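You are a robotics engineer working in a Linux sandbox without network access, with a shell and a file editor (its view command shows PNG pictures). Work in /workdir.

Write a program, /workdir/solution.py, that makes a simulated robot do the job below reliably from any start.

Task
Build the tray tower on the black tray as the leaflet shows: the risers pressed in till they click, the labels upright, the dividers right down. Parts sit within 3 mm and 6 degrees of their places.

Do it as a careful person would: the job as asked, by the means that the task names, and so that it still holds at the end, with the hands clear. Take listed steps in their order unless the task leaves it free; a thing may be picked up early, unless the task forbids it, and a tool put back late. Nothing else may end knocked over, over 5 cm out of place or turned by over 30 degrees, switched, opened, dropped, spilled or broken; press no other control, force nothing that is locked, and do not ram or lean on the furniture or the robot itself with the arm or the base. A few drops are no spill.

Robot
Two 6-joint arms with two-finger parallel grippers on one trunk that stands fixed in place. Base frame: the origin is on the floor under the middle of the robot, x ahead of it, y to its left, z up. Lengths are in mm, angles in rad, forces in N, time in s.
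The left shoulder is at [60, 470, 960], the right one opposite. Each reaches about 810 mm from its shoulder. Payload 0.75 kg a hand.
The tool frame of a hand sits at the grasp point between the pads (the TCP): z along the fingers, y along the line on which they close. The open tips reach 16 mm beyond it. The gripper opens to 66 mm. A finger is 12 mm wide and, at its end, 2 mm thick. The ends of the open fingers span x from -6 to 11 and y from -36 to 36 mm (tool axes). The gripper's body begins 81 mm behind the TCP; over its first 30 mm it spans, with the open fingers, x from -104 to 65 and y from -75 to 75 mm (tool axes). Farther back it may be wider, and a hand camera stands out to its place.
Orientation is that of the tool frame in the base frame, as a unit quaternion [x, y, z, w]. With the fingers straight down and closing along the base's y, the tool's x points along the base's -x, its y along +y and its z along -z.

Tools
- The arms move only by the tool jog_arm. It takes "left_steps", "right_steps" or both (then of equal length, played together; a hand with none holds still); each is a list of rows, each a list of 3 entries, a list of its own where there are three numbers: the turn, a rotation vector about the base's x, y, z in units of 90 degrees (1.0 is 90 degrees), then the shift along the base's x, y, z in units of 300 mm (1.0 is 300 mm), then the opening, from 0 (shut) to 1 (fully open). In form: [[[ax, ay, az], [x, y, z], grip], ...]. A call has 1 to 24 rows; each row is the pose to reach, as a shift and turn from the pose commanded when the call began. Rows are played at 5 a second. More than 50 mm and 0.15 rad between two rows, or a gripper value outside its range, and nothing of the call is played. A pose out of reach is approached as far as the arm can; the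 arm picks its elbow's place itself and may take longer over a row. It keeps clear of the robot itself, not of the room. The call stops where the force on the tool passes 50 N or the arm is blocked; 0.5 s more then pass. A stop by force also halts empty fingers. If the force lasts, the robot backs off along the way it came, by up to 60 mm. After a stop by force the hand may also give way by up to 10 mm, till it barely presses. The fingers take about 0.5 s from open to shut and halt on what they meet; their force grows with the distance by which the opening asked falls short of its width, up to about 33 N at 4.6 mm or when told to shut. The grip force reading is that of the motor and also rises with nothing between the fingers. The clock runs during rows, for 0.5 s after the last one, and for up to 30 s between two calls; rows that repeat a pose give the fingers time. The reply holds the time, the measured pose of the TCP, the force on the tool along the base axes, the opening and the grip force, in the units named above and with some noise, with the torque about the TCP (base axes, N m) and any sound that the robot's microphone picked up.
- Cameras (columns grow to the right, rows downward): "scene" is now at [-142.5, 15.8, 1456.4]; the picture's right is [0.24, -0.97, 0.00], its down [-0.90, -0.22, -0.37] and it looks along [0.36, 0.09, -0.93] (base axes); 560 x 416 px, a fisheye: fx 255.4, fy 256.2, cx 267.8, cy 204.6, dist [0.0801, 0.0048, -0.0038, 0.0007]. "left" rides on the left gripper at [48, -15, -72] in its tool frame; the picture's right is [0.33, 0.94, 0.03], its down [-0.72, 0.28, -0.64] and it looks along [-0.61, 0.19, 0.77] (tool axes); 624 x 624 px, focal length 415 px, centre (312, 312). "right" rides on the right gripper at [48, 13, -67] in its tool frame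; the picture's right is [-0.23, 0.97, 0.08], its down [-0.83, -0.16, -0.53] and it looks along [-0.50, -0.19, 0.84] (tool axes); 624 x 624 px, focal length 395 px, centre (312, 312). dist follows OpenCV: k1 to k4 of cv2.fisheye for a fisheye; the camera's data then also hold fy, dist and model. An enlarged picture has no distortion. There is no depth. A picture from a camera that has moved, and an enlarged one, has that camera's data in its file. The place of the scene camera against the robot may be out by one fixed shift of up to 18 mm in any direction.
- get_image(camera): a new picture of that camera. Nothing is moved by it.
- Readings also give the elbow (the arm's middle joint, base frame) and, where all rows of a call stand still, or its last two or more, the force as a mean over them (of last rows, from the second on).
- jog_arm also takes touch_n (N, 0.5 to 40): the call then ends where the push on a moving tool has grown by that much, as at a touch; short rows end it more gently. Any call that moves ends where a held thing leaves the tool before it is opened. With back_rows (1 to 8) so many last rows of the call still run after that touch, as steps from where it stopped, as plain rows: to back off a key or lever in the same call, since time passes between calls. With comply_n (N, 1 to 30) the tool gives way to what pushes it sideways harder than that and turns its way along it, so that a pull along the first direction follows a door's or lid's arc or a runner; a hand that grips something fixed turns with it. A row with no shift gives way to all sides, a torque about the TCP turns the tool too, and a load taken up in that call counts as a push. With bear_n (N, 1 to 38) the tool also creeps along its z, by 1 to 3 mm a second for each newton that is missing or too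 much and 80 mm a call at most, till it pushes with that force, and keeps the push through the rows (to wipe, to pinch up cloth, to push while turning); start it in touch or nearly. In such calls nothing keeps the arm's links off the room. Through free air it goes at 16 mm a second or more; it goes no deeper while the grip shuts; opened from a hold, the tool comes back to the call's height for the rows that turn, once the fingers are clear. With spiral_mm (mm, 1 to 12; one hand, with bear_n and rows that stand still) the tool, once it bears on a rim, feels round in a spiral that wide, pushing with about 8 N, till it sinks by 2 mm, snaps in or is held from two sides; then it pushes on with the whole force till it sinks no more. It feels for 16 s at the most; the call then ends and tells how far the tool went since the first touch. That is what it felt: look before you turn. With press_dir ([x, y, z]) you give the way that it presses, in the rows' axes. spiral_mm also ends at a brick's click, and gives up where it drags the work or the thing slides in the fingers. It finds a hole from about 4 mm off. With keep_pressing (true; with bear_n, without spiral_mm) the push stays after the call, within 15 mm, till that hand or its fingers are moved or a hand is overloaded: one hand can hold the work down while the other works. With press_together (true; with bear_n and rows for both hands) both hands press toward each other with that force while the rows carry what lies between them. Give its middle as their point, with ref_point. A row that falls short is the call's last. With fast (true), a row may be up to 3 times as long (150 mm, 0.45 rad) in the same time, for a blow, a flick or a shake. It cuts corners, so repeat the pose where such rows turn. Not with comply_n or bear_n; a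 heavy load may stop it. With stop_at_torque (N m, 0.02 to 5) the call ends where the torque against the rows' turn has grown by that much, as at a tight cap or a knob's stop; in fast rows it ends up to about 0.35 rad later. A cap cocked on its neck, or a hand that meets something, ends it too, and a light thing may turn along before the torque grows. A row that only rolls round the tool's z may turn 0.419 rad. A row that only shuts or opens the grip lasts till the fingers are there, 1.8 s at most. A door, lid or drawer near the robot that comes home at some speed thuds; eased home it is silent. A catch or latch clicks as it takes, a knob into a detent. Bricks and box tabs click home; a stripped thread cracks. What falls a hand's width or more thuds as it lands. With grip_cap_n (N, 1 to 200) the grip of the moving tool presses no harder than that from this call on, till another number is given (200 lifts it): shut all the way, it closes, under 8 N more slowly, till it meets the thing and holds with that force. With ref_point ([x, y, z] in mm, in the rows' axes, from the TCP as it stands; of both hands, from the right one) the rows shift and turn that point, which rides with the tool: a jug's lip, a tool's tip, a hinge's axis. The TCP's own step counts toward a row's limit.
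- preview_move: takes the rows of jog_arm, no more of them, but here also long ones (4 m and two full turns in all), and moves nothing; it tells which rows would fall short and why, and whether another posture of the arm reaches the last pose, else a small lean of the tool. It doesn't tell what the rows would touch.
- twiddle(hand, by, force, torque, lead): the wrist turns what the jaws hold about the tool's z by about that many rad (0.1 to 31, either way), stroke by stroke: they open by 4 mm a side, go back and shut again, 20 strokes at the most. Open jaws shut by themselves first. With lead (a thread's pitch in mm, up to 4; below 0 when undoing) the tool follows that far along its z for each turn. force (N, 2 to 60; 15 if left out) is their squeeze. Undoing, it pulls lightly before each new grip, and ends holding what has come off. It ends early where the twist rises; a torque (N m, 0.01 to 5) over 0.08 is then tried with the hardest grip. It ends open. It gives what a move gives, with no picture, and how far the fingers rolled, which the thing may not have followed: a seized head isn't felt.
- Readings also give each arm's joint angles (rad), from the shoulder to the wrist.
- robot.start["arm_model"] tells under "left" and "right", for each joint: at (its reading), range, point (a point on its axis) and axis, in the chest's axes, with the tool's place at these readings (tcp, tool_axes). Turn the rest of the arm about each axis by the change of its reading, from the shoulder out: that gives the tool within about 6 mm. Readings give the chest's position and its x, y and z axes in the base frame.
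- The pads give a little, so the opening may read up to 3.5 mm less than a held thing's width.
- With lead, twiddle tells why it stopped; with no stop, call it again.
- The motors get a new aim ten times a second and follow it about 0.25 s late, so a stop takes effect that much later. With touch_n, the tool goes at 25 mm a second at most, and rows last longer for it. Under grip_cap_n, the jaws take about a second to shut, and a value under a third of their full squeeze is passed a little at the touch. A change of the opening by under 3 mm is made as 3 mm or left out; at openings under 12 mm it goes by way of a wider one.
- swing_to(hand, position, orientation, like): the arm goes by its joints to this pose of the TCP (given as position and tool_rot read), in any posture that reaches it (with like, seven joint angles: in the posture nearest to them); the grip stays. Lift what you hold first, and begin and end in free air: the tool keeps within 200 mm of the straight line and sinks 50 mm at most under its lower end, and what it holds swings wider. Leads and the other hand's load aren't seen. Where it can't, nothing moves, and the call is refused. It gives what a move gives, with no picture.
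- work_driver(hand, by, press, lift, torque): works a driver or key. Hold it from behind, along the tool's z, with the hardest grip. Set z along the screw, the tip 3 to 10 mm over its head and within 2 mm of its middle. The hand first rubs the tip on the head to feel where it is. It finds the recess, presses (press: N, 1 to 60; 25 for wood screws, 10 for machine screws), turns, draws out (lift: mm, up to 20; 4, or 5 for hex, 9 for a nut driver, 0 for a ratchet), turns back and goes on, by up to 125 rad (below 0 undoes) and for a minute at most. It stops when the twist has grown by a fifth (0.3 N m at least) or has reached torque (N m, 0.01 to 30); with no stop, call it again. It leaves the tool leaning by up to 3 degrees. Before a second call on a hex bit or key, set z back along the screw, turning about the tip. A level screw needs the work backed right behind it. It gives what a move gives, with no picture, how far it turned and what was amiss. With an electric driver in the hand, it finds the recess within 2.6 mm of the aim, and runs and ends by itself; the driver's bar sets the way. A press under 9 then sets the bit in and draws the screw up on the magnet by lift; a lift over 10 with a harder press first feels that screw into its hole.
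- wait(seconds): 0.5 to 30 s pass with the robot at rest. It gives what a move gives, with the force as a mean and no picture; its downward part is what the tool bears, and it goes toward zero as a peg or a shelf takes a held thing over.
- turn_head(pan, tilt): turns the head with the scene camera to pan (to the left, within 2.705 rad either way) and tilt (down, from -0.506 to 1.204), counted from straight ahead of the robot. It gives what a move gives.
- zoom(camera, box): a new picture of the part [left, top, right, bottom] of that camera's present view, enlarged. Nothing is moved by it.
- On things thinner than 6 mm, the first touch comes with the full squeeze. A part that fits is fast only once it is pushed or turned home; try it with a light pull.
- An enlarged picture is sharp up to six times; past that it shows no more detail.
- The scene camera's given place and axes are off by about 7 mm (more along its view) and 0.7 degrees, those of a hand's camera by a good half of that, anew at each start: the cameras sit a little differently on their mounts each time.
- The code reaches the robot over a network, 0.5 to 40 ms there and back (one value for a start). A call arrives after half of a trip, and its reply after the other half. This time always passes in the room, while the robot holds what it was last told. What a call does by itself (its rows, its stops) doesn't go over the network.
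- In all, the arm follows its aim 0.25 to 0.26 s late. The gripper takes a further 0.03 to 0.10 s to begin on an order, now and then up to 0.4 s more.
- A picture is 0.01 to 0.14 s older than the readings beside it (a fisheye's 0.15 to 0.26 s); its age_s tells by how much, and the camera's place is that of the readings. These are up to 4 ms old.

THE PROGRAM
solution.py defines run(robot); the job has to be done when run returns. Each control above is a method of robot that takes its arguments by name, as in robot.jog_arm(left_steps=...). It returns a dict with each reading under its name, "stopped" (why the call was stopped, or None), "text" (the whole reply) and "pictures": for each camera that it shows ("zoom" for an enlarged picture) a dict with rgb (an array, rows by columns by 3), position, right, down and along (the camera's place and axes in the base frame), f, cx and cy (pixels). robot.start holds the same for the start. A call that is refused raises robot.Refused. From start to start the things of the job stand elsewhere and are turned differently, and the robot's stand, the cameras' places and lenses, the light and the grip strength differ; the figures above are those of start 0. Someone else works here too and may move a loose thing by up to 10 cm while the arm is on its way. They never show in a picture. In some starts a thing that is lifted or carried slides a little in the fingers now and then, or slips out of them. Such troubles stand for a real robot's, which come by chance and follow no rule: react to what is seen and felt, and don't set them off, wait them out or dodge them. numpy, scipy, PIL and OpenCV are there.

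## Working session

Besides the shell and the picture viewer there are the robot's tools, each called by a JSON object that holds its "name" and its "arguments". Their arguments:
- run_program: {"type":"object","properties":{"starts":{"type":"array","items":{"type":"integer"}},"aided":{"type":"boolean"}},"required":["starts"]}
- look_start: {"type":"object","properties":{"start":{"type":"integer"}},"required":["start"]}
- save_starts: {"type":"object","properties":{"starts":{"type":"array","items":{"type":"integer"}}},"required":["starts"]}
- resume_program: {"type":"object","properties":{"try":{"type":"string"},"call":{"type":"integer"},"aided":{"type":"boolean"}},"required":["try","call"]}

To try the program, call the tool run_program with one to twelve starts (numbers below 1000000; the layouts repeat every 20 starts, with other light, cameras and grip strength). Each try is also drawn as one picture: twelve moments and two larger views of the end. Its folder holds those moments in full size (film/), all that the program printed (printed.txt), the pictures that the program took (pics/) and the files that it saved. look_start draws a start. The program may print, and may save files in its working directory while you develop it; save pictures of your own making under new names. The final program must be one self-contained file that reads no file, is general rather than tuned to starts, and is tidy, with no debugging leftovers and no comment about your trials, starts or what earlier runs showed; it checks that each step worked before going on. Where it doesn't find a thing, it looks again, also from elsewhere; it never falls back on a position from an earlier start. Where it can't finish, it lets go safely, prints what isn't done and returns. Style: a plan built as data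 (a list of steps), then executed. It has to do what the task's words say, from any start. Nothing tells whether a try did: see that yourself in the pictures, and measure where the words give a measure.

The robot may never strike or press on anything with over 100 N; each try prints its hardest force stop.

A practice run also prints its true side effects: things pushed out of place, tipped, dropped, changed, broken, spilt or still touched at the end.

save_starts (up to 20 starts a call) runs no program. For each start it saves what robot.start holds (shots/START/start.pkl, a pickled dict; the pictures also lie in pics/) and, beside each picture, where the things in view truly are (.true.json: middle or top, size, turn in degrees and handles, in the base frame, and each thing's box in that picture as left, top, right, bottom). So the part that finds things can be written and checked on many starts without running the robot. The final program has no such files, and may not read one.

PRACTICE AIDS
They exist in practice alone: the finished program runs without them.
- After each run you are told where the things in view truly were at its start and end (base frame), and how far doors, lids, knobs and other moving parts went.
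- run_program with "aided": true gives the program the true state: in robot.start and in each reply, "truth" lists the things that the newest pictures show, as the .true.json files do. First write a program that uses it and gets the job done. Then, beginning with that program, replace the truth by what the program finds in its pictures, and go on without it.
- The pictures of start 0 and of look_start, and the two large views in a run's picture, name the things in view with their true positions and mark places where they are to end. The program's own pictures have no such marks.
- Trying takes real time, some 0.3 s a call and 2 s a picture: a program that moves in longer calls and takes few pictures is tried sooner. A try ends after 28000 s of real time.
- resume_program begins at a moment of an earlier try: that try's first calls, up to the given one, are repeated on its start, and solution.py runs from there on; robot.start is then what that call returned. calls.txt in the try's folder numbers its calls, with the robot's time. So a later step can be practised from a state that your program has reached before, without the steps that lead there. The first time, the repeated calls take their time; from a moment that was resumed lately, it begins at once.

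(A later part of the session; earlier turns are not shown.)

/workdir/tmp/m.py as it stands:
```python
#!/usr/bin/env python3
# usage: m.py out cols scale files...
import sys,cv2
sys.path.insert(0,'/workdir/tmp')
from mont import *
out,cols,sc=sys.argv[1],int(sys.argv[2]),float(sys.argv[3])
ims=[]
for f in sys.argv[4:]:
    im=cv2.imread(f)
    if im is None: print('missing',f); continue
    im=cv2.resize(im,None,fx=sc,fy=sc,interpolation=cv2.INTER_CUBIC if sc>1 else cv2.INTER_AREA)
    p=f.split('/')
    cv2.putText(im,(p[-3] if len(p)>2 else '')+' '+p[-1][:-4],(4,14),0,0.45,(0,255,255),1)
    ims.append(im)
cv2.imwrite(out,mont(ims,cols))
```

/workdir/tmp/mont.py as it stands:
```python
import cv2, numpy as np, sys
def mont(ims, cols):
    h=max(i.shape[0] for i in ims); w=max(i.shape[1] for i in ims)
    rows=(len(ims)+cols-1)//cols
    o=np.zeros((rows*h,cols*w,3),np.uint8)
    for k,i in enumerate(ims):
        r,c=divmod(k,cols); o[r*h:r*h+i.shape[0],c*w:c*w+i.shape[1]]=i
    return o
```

View /workdir/tmp/a.png

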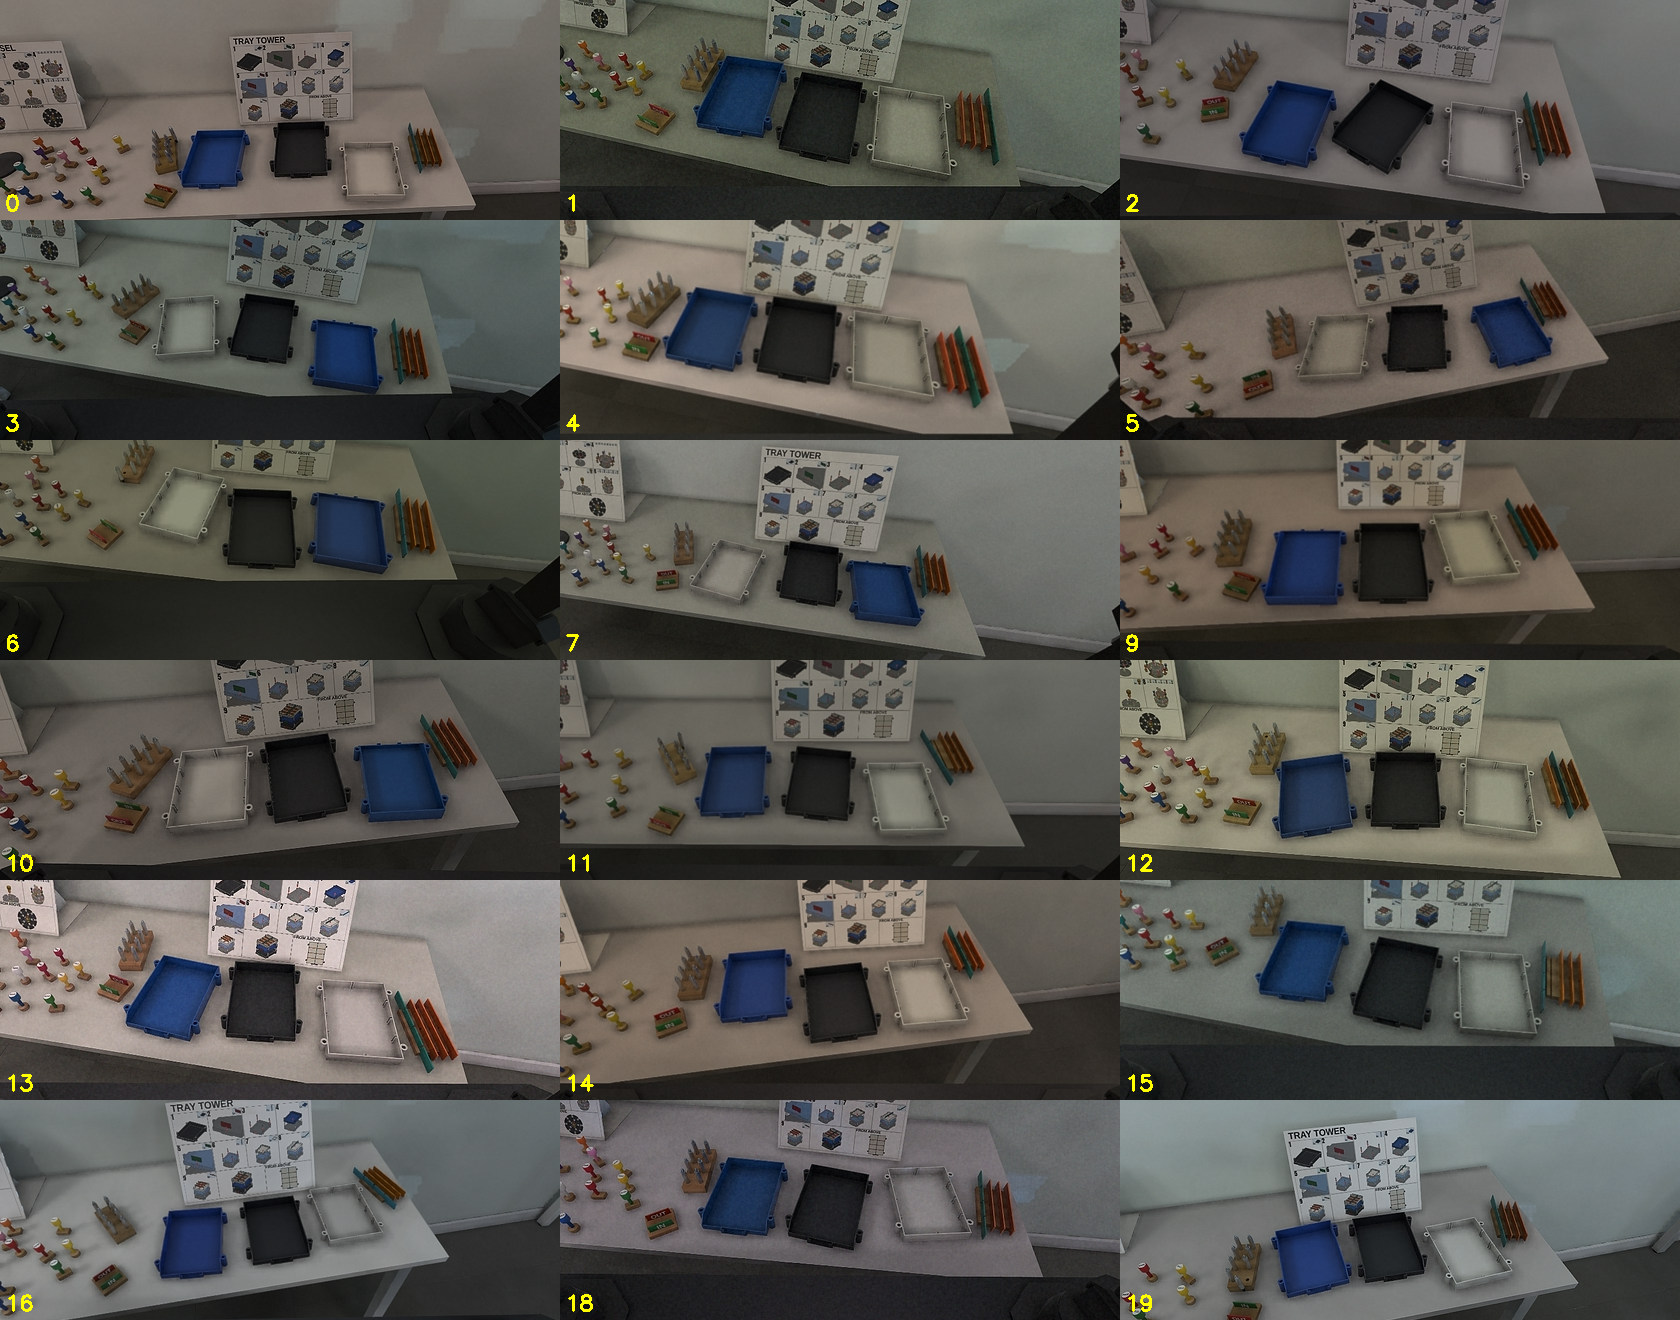

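View /workdir/tmp/b.png

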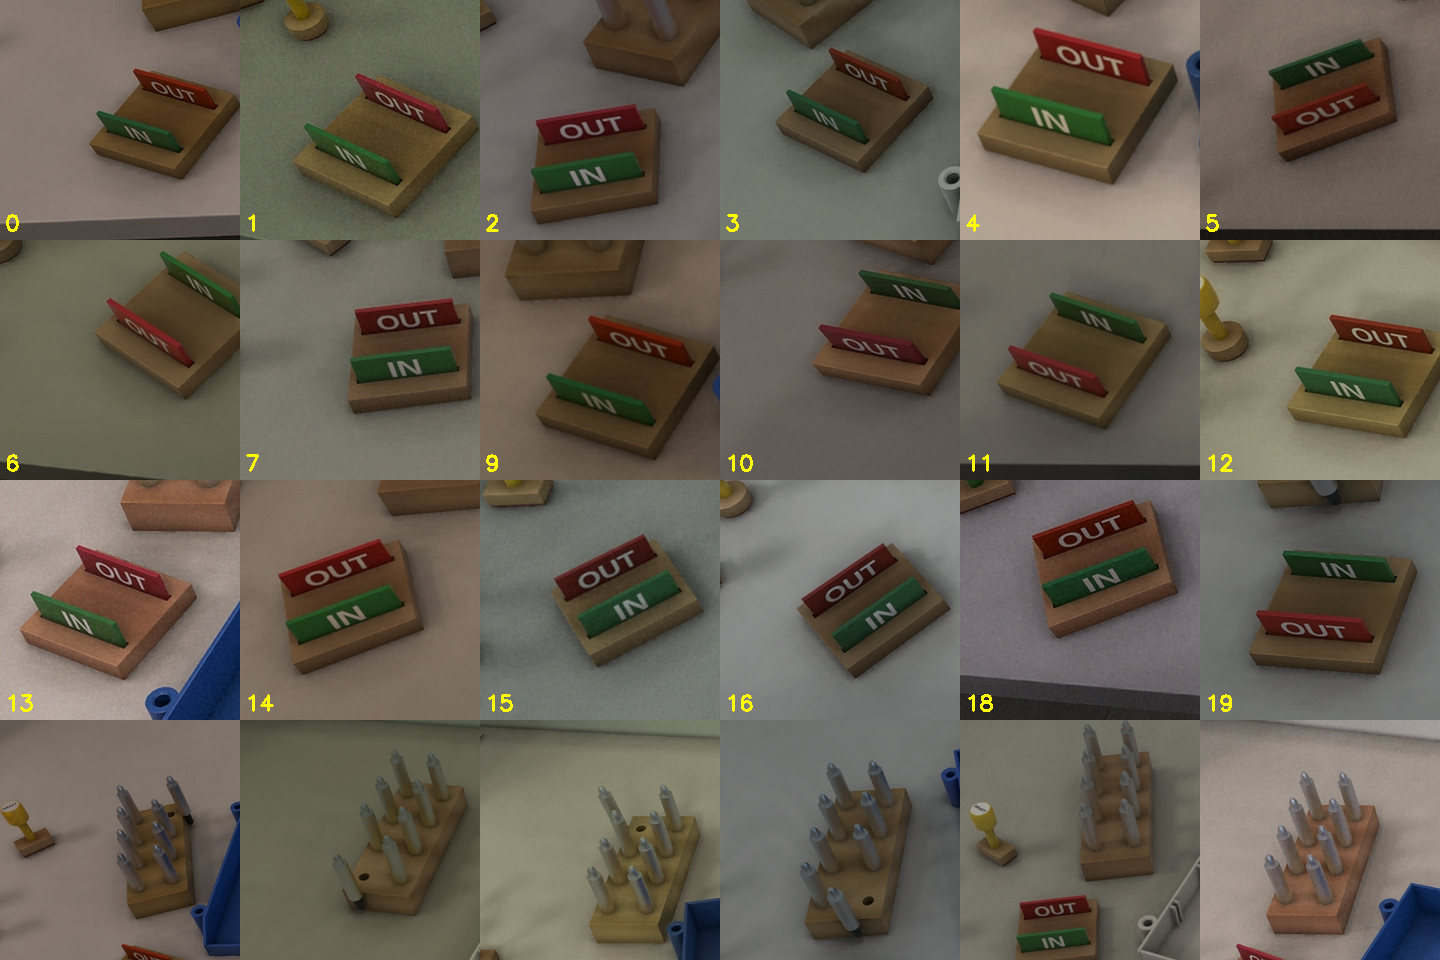

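```bash
cd /workdir
mkdir -p src exp; cat > src/base0.py <<'E'
import numpy as np, cv2, pickle, time, json
from scipy.spatial.transform import Rotation as Rot
LOG=open('log.txt','w')
def log(*a):
    print(*a,file=LOG,flush=True)
np.set_printoptions(precision=2,suppress=True,linewidth=200)
SH={'left':np.array([60,470,960.]),'right':np.array([60,-470,960.])}
def rv(v): return Rot.from_rotvec(v).as_matrix()
def lg(R): return Rot.from_matrix(R).as_rotvec()
def Rz(a): return rv([0,0,a])
def Ry(a): return rv([0,a,0])
def Rx(a): return rv([a,0,0])
def pose(R,p):
    T=np.eye(4); T[:3,:3]=R; T[:3,3]=p; return T
def tool(p,head,tilt=0.,side=0.):
    "camera looks toward heading; tilt>0: fingers point toward heading"
    return pose(Rz(head)@Rx(side)@Ry(np.pi-tilt),p)
def fproj(p,X):
    d=np.asarray(X,float)-p['position']
    x,y,z=d@p['right'],d@p['down'],d@p['along']
    r=np.hypot(x,y); th=np.arctan2(r,z); k=p['dist']
    td=th*(1+k[0]*th**2+k[1]*th**4+k[2]*th**6+k[3]*th**8)
    return np.array([p['cx']+p['f']*td*x/r, p['cy']+p['fy']*td*y/r])
class B:
    def __init__(s,robot):
        s.robot=robot; s.r=robot.start; s.g={'left':1.,'right':1.}; s.rec=[]; s.n=0
    def T(s,h): return pose(Rot.from_quat(s.r[h+'_tool_rot']).as_matrix(),s.r[h+'_position'])
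    def note(s,h,tag=''):
        r=s.r
        extra=[l for l in r['text'].split('\n') if not l.startswith(('left','right','chest','head','time'))]
        log(tag,r['time_s'],h,r[h+'_position'],'F',r[h+'_force'],'M',r[h+'_moment'],'w',r[h+'_grip_width'],r[h+'_gripper_force'],r['stopped'],extra)
    def jog(s,h,rows,**k):
        s.r=s.robot.jog_arm(**{h+'_steps':[[[float(x) for x in np.asarray(a)/(np.pi/2)],[float(x) for x in np.asarray(b)/300],float(s.g[h])] for a,b in rows]},**k)
        return s.r
    def rel(s,h,d,w=(0,0,0),step=30,hold=0,**k):
        d=np.asarray(d,float); w=np.asarray(w,float)
        n=int(max(1,np.ceil(np.linalg.norm(d)/step),np.ceil(np.linalg.norm(w)/0.12)))
        m=int(np.ceil(n/(24-hold))); n=int(np.ceil(n/m))
        for j in range(m):
            s.jog(h,[(w/m*(i+1)/n,d/m*(i+1)/n) for i in range(n)]+[(w/m,d/m)]*hold,**k)
            if s.r['stopped']: break
    def go(s,h,T,it=2,**k):
        for i in range(it):
            C=s.T(h); s.rel(h,T[:3,3]-C[:3,3],lg(T[:3,:3]@C[:3,:3].T),**k)
            if s.r['stopped']: break
        C=s.T(h); s.note(h,f'go err {T[:3,3]-C[:3,3]} {np.degrees(lg(T[:3,:3]@C[:3,:3].T))}')
    def grip(s,h,g,**k):
        s.g[h]=g; s.jog(h,[([0,0,0],[0,0,0])]*2,**k); s.note(h,'grip')
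    def park(s):
        L=np.array([120,700,1080])-s.T('left')[:3,3]; R=np.array([120,-700,1080])-s.T('right')[:3,3]; n=20
        s.robot.jog_arm(left_steps=[[[0,0,0],list(L*(i+1)/n/300),1] for i in range(n)], right_steps=[[[0,0,0],list(R*(i+1)/n/300),1] for i in range(n)])
        s.head()
    def head(s):
        s.r=s.robot.turn_head(pan=0,tilt=0.85)
        r=s.robot.get_image(camera='scene'); s.scene=r['pictures']['scene']; s.truth=r.get('truth')
    def keep(s,tag,p,r):
        s.n+=1; name=f'p{s.n:03d}_{tag}'
        cv2.imwrite(name+'.png',p['rgb'][:,:,::-1])
        s.truth=r.get('truth')
        s.rec.append(dict(name=name,cam={k:v for k,v in p.items() if k!='rgb'},read={k:v for k,v in s.r.items() if k not in('pictures','text','truth')},truth=r.get('truth')))
        pickle.dump(s.rec,open('rec.pkl','wb'))
        return p
    def pic(s,h,tag=''):
        r=s.robot.get_image(camera=h); return s.keep(h+tag,r['pictures'][h],r)
    def hz(s,h,box,tag=''):
        r=s.robot.zoom(camera=h,box=box); return s.keep(h+'z'+tag,r['pictures']['zoom'],r)
    def sz(s,X,half,tag=''):
        u=fproj(s.scene,X); r=s.robot.zoom(camera='scene',box=[int(u[0]-half),int(u[1]-half),int(u[0]+half),int(u[1]+half)])
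        return s.keep('scene'+tag,r['pictures']['zoom'],r)
    def things(s,n): return [t for t in s.truth if n in t['name']]
def tpose(t): return pose(Rz(np.radians(t['yaw']+90)),[*t['centre'][:2],t['foot_top_z'][0]])
def at(T,p): return T[:3,:3]@np.asarray(p,float)+T[:3,3]
E
cat > exp/e1.py <<'E'
def run(robot):
    b=B(robot); b.park(); tr=list(b.truth); t0=time.time()
    K,U,P=[tpose(t) for t in tr[:3]]
    D=np.radians
    for T in (K,U,P):
        for o in ([-60,60,20],[-60,-60,20],[60,60,20],[60,-60,20]): b.sz(at(T,o),40)
    h='right'
    def view(h,T,o,head,tilt=0,tag=''):
        yaw=np.arctan2(T[1,0],T[0,0]); b.go(h,tool(at(T,o),yaw+D(head),D(tilt)),it=1,hold=2); b.pic(h,tag)
    b.go(h,tool([300,-450,1000],0),it=1)
    view(h,P,[-100,0,200],0); view(h,P,[0,-80,200],90)
    view(h,P,[70,0,65],0); view(h,P,[0,50,65],90); view(h,P,[-70,80,65],90,-20); view(h,P,[0,90,65],90,-30);view(h,P,[110,0,65],0,-30)
    view(h,K,[0,-120,200],90)
    view(h,K,[-80,-120,70],90); view(h,K,[-80,-100,70],90,-30); view(h,K,[-130,-30,55],90); view(h,K,[-150,0,55],0,0);view(h,K,[-130,0,60],0,-30);view(h,K,[-170,-30,50],20,30)
    Dv=pose(Rz(D(tr[5]['yaw'])),[*np.mean([t['centre'][:2] for t in tr[5:9]],0),K[2,3]])
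    view(h,K,[-170,-30,150],20,0)
    view(h,Dv,[-80,0,150],0); view(h,Dv,[-30,0,70],0); view(h,Dv,[0,-80,70],90,15); view(h,Dv,[0,70,80],-90,15)
    b.grip(h,0.3); b.pic(h); b.grip(h,0); b.pic(h); b.grip(h,1)
    h='left'
    b.go(h,tool([300,450,1000],0),it=1)
    view(h,U,[-100,0,200],0); view(h,U,[0,80,200],-90); view(h,U,[-150,0,55],0); view(h,U,[-130,0,60],0,-30); view(h,U,[-130,40,55],-90); view(h,U,[-100,130,70],-60,20)
    Rr=pose(Rz(D(-12)),[*tr[9]['centre'][:2],K[2,3]])
    view(h,Rr,[-100,0,150],0); view(h,Rr,[-10,0,115],0);view(h,Rr,[-30,0,100],0,35)
    b.go('left',tool([330,120,1000],D(-90),D(20)),it=1); b.go('right',tool([330,-120,950],D(0),D(0)),it=1); b.pic('left'); b.sz([330,-120,1030],70);b.sz([330,150,1080],70)
    b.go('right',tool([330,-120,950],D(90),D(0)),it=1); b.pic('left'); b.sz([330,-120,1030],70); b.sz([330,-120,980],40)
    log('real',time.time()-t0)
E
cat src/base0.py exp/e1.py > solution.py
```

```text
(no output)
```

{"name": "run_program", "arguments": {"starts": [21], "aided": true}}

```text
start 21: the program ran to its end; ended at 109 s after 89 calls; force stops 0; side effects: none; picture: runs/007_start21/film.png
truly, at the start (base frame, mm): memo tray middle [411.0, -52.0, 775.0], turned -104.0 degrees; memo tray middle [485.0, 182.0, 775.0], turned -100.0 degrees; pen tray middle [368.0, -285.0, 771.0], turned -103.0 degrees; label plate middle [423.0, 409.0, 775.0], turned 65.0 degrees; label plate middle [384.0, 427.0, 775.0], turned 65.0 degrees; long divider middle [382.0, -511.0, 775.0], turned -15.0 degrees; short divider middle [389.0, -486.0, 775.0], turned -15.0 degrees; short divider middle [402.0, -437.0, 775.0], turned -15.0 degrees; short divider middle [395.0, -461.0, 775.0], turned -15.0 degrees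; tray riser middle [541.0, 358.0, 802.0], turned 8.0 degrees; tray riser middle [583.0, 349.0, 802.0], turned 149.0 degrees; tray riser middle [625.0, 340.0, 802.0], turned 2.0 degrees; tray riser middle [666.0, 331.0, 802.0], turned -6.0 degrees; tray riser middle [533.0, 319.0, 802.0], turned -95.0 degrees; tray riser middle [574.0, 310.0, 802.0], turned -7.0 degrees; tray riser middle [616.0, 300.0, 802.0], turned 41.0 degrees
truly, at the end (base frame, mm): memo tray middle [407.0, 1.0, 775.0], turned -118.0 degrees; memo tray middle [508.0, 203.0, 775.0], turned -106.0 degrees; pen tray middle [368.0, -285.0, 771.0], turned -103.0 degrees; label plate middle [423.0, 409.0, 775.0], turned 65.0 degrees; label plate middle [384.0, 427.0, 775.0], turned 65.0 degrees; long divider middle [382.0, -511.0, 775.0], turned -15.0 degrees; short divider middle [389.0, -486.0, 775.0], turned -15.0 degrees; short divider middle [402.0, -437.0, 775.0], turned -15.0 degrees; short divider middle [395.0, -461.0, 775.0], turned -15.0 degrees; tray riser middle [541.0, 359.0, 802.0], turned 8.0 degrees; tray riser middle [533.0, 319.0, 802.0], turned -95.0 degrees; leaflet middle [696.0, -100.0, 886.0], turned -99.0 degrees; label holder middle [404.0, 418.0, 761.0], turned -115.0 degrees; divider holder middle [392.0, -474.0, 761.0], turned -105.0 degrees; riser holder middle [600.0, 325.0, 767.0], turned -102.0 degrees
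```

```bash
cd /workdir; d=$(ls -d runs/*_start21); cut -c1-170 $d/log.txt | awk 'NR%3==0'; tail -1 $d/log.txt; ls $d | tr '\n' ' '
```

```text
go err [ 2.8  -5.85 -0.3 ] [-0.49 -1.41  0.07] 15.1 right [347.2, -357.1, 953.3] F [-6.2, -2.0, -1.7] M [0.02, -0.22, 0.01] w 66.0 0.0 None []
go err [-0.31 -2.1  -7.5 ] [-0.81  0.26 -0.82] 24.3 right [318.1, -189.2, 825.5] F [-4.9, -6.2, -0.1] M [0.27, -0.07, -0.01] w 66.0 0.1 None []
go err [-2.03 -2.64  7.8 ] [ 0.32 -2.08  0.38] 33.4 right [384.0, -165.8, 946.2] F [6.7, 7.3, 0.0] M [-0.1, 0.2, 0.0] w 66.0 0.0 None []
go err [-8.4   7.34  0.3 ] [ 0.87 -0.19  2.26] 39.4 right [286.0, -57.0, 808.7] F [0.5, -2.0, 4.8] M [-0.32, -0.11, -0.11] w 66.0 0.1 None []
go err [-0.21  0.72  6.  ] [ 1.13 -0.48 -0.35] 47.9 right [239.0, -40.7, 798.0] F [1.7, 8.7, -2.6] M [-0.22, 0.12, -0.2] w 66.0 0.2 None []
go err [ 2.22 -2.59  0.1 ] [-0.57  0.07  0.29] 55.6 right [360.8, -463.4, 823.9] F [-5.1, 0.7, 2.4] M [0.06, 0.25, -0.02] w 66.0 0.0 None []
grip 65.3 right [393.3, -473.9, 830.8] F [-4.4, 0.3, 1.1] M [0.05, 0.13, -0.06] w 19.5 0.0 None []
go err [ 5.8 -2.7 -1.1] [-0.57 -1.15 -0.23] 70.6 left [294.2, 452.7, 1001.1] F [-5.6, -0.1, -2.2] M [-0.04, 0.21, 0.01] w 66.0 0.0 None []
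go err [-2.12 -1.15 -2.7 ] [-1.39 -0.11  0.1 ] 81.1 left [339.4, 209.2, 811.7] F [3.3, -3.2, -1.2] M [0.21, 0.19, -0.02] w 66.0 0.1 None []
go err [0.19 4.09 0.2 ] [-0.43  0.23 -0.33] 89.0 left [408.9, 323.3, 823.8] F [7.7, -2.0, -3.0] M [0.02, 0.19, -0.15] w 66.0 0.1 None []
go err [ 0.26 -1.66  5.9 ] [-0.11 -0.85 -0.09] 95.8 left [511.4, 365.9, 848.1] F [7.6, -2.6, -3.8] M [0.14, 0.24, -0.04] w 66.0 0.0 None []
go err [-1.1 -0.7  0.6] [ 0.49 -1.13  0.49] 108.5 right [331.1, -119.3, 949.4] F [-2.5, -3.0, -1.2] M [0.02, 0.09, -0.03] w 66.0 0.0 None []
real 92.7144467830658
calls.txt film film.png log.txt p001_scene.png p002_scene.png p003_scene.png p004_scene.png p005_scene.png p006_scene.png p007_scene.png p008_scene.png p009_scene.png p010_scene.png p011_scene.png p012_scene.png p013_right.png p014_right.png p015_right.png p016_right.png p017_right.png p018_right.png p019_right.png p020_right.png p021_right.png p022_right.png p023_right.png p024_right.png p025_right.png p026_right.png p027_right.png p028_right.png p029_right.png p030_right.png p031_right.png p032_right.png p033_right.png p034_left.png p035_left.png p036_left.png p037_left.png p038_left.png p039_left.png p040_left.png p041_left.png p042_left.png p043_left.png p044_scene.png p045_scene.png p046_left.png p047_scene.png p048_scene.png pics printed.txt rec.pkl solution.py 
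```

```bash
cd /workdir; d=runs/007_start21; tmp/m.py tmp/a.png 3 0.9 $d/p01[3-9]*.png $d/p02[01]*.png;  tmp/m.py tmp/b.png 3 0.9 $d/p02[7-9]*.png $d/p03[0236]*.png $d/p03[78]*.png
```

```text
(no output)
```

View /workdir/tmp/a.png

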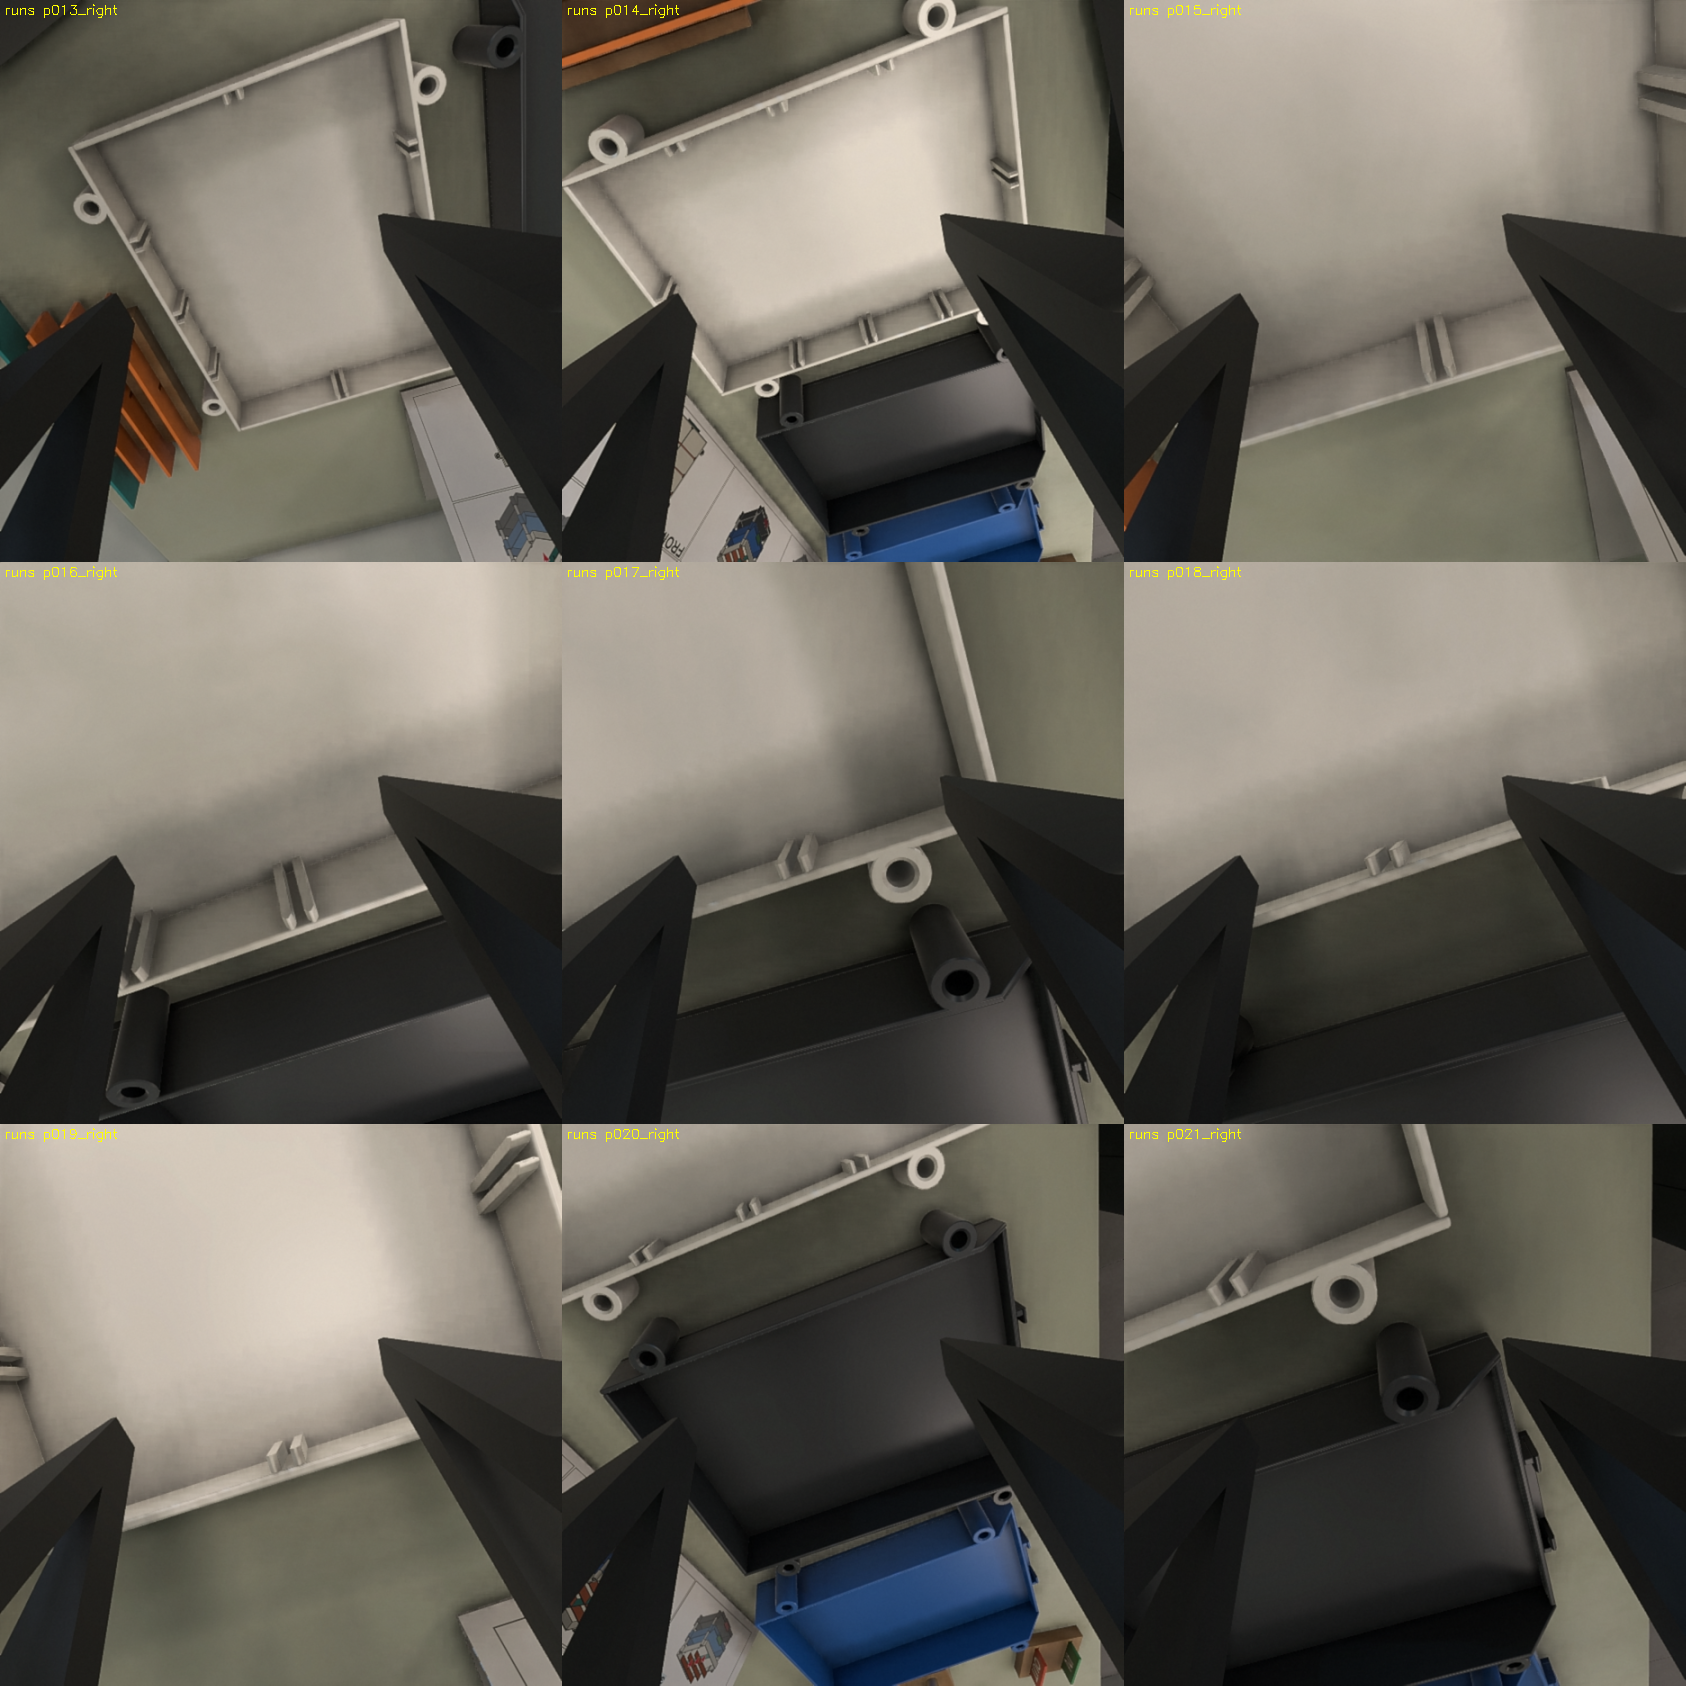

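View /workdir/tmp/b.png

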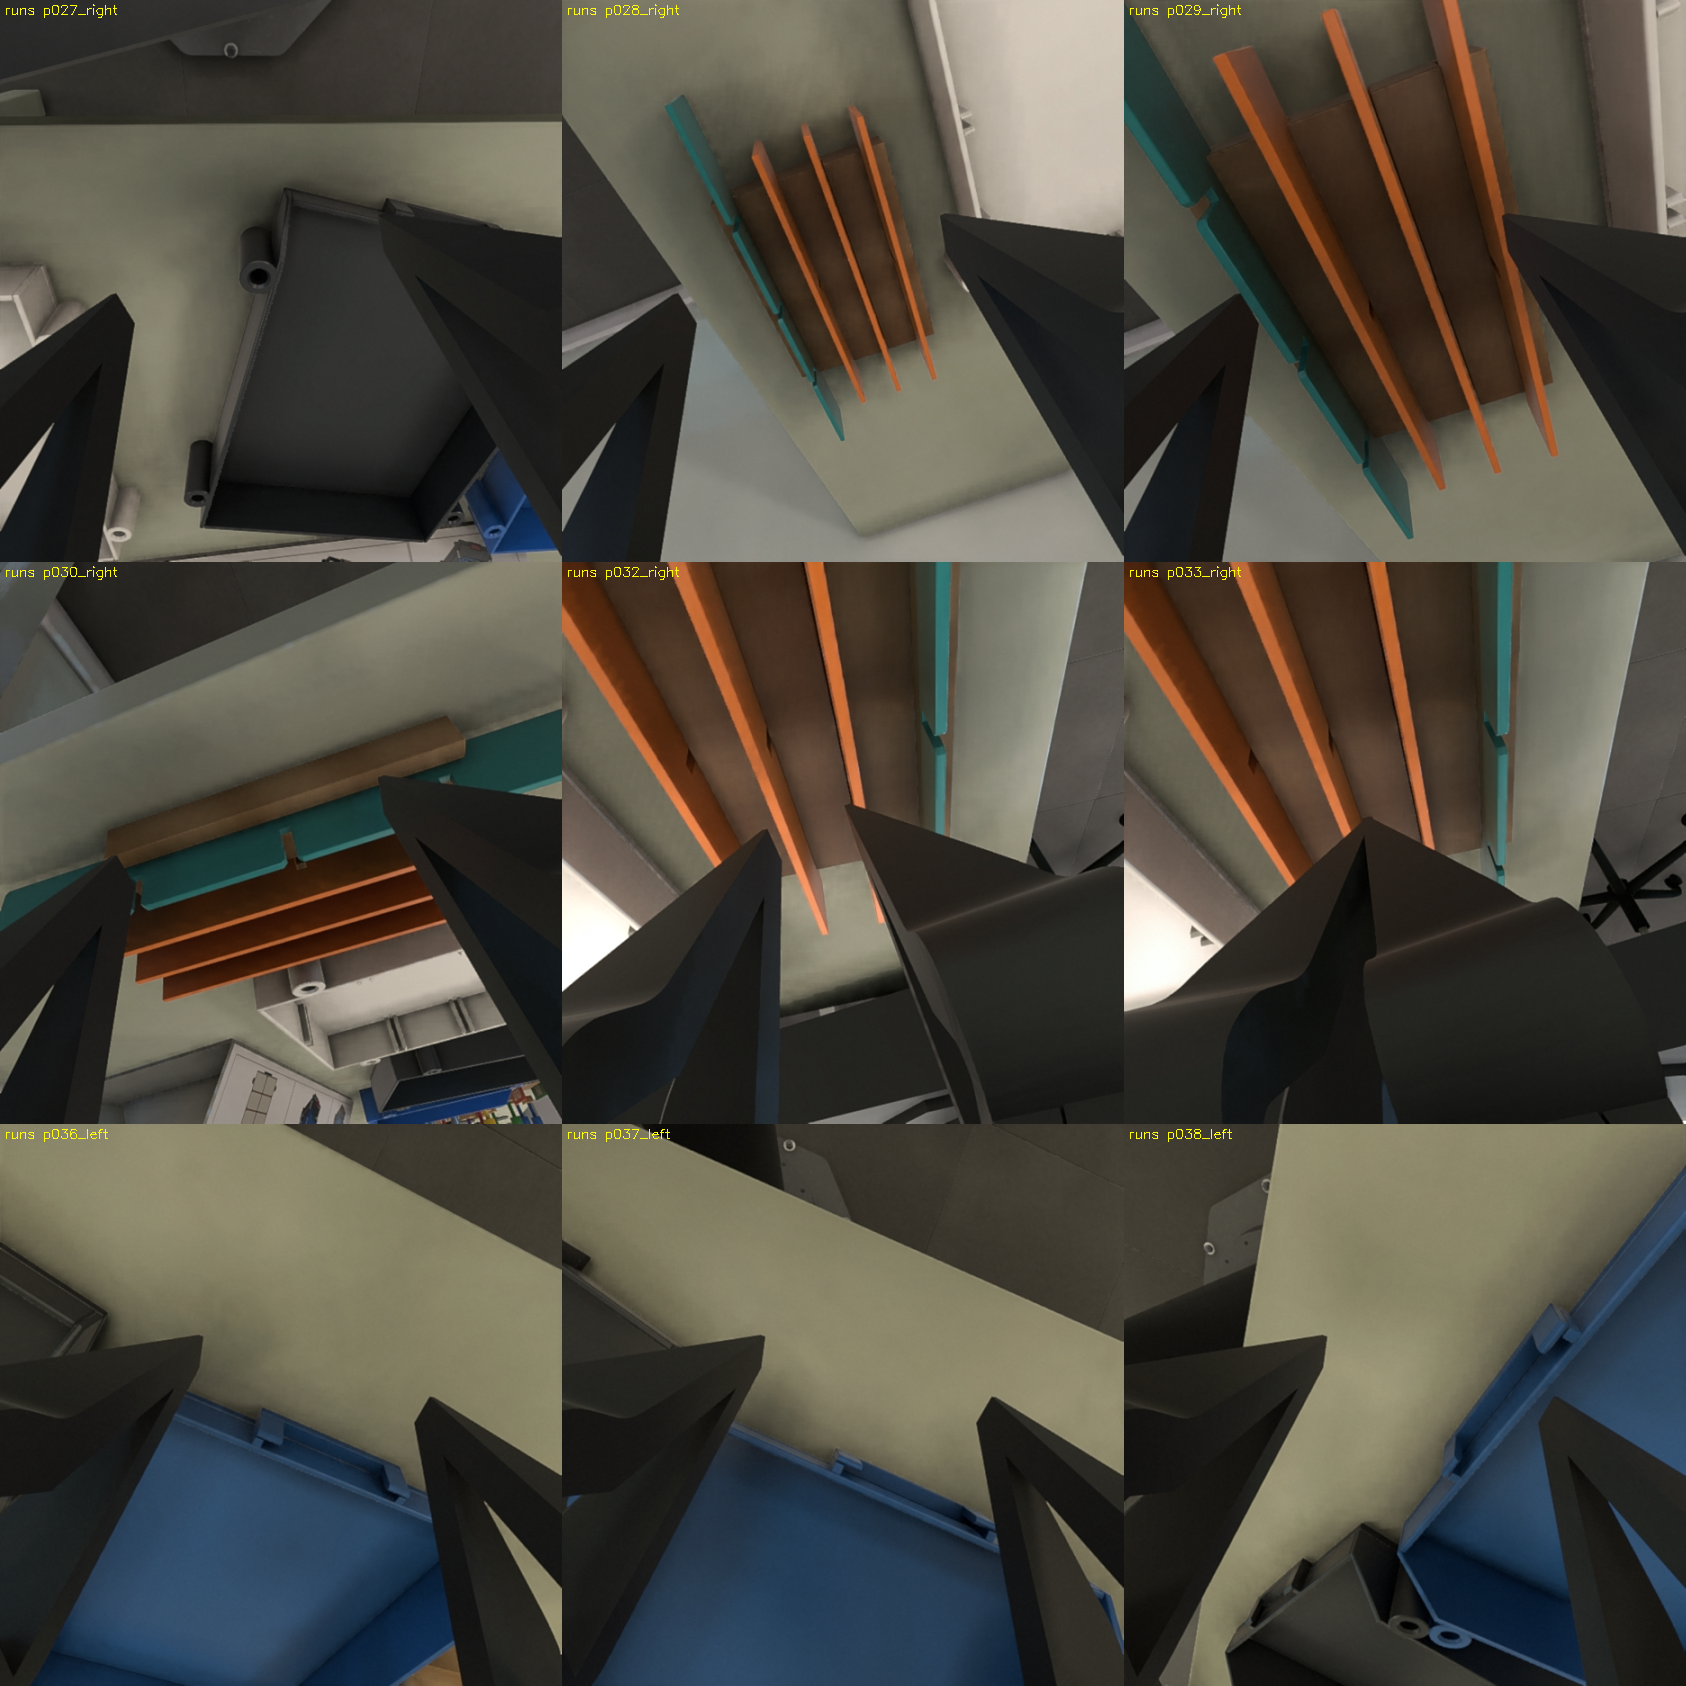

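```bash
cd /workdir; d=runs/007_start21; cp -r $d data/e1; rm -rf data/e1/pics data/e1/film; tmp/m.py tmp/a.png 3 0.9 $d/p04[1-8]*.png $d/p040*.png
```

```text
(no output)
```

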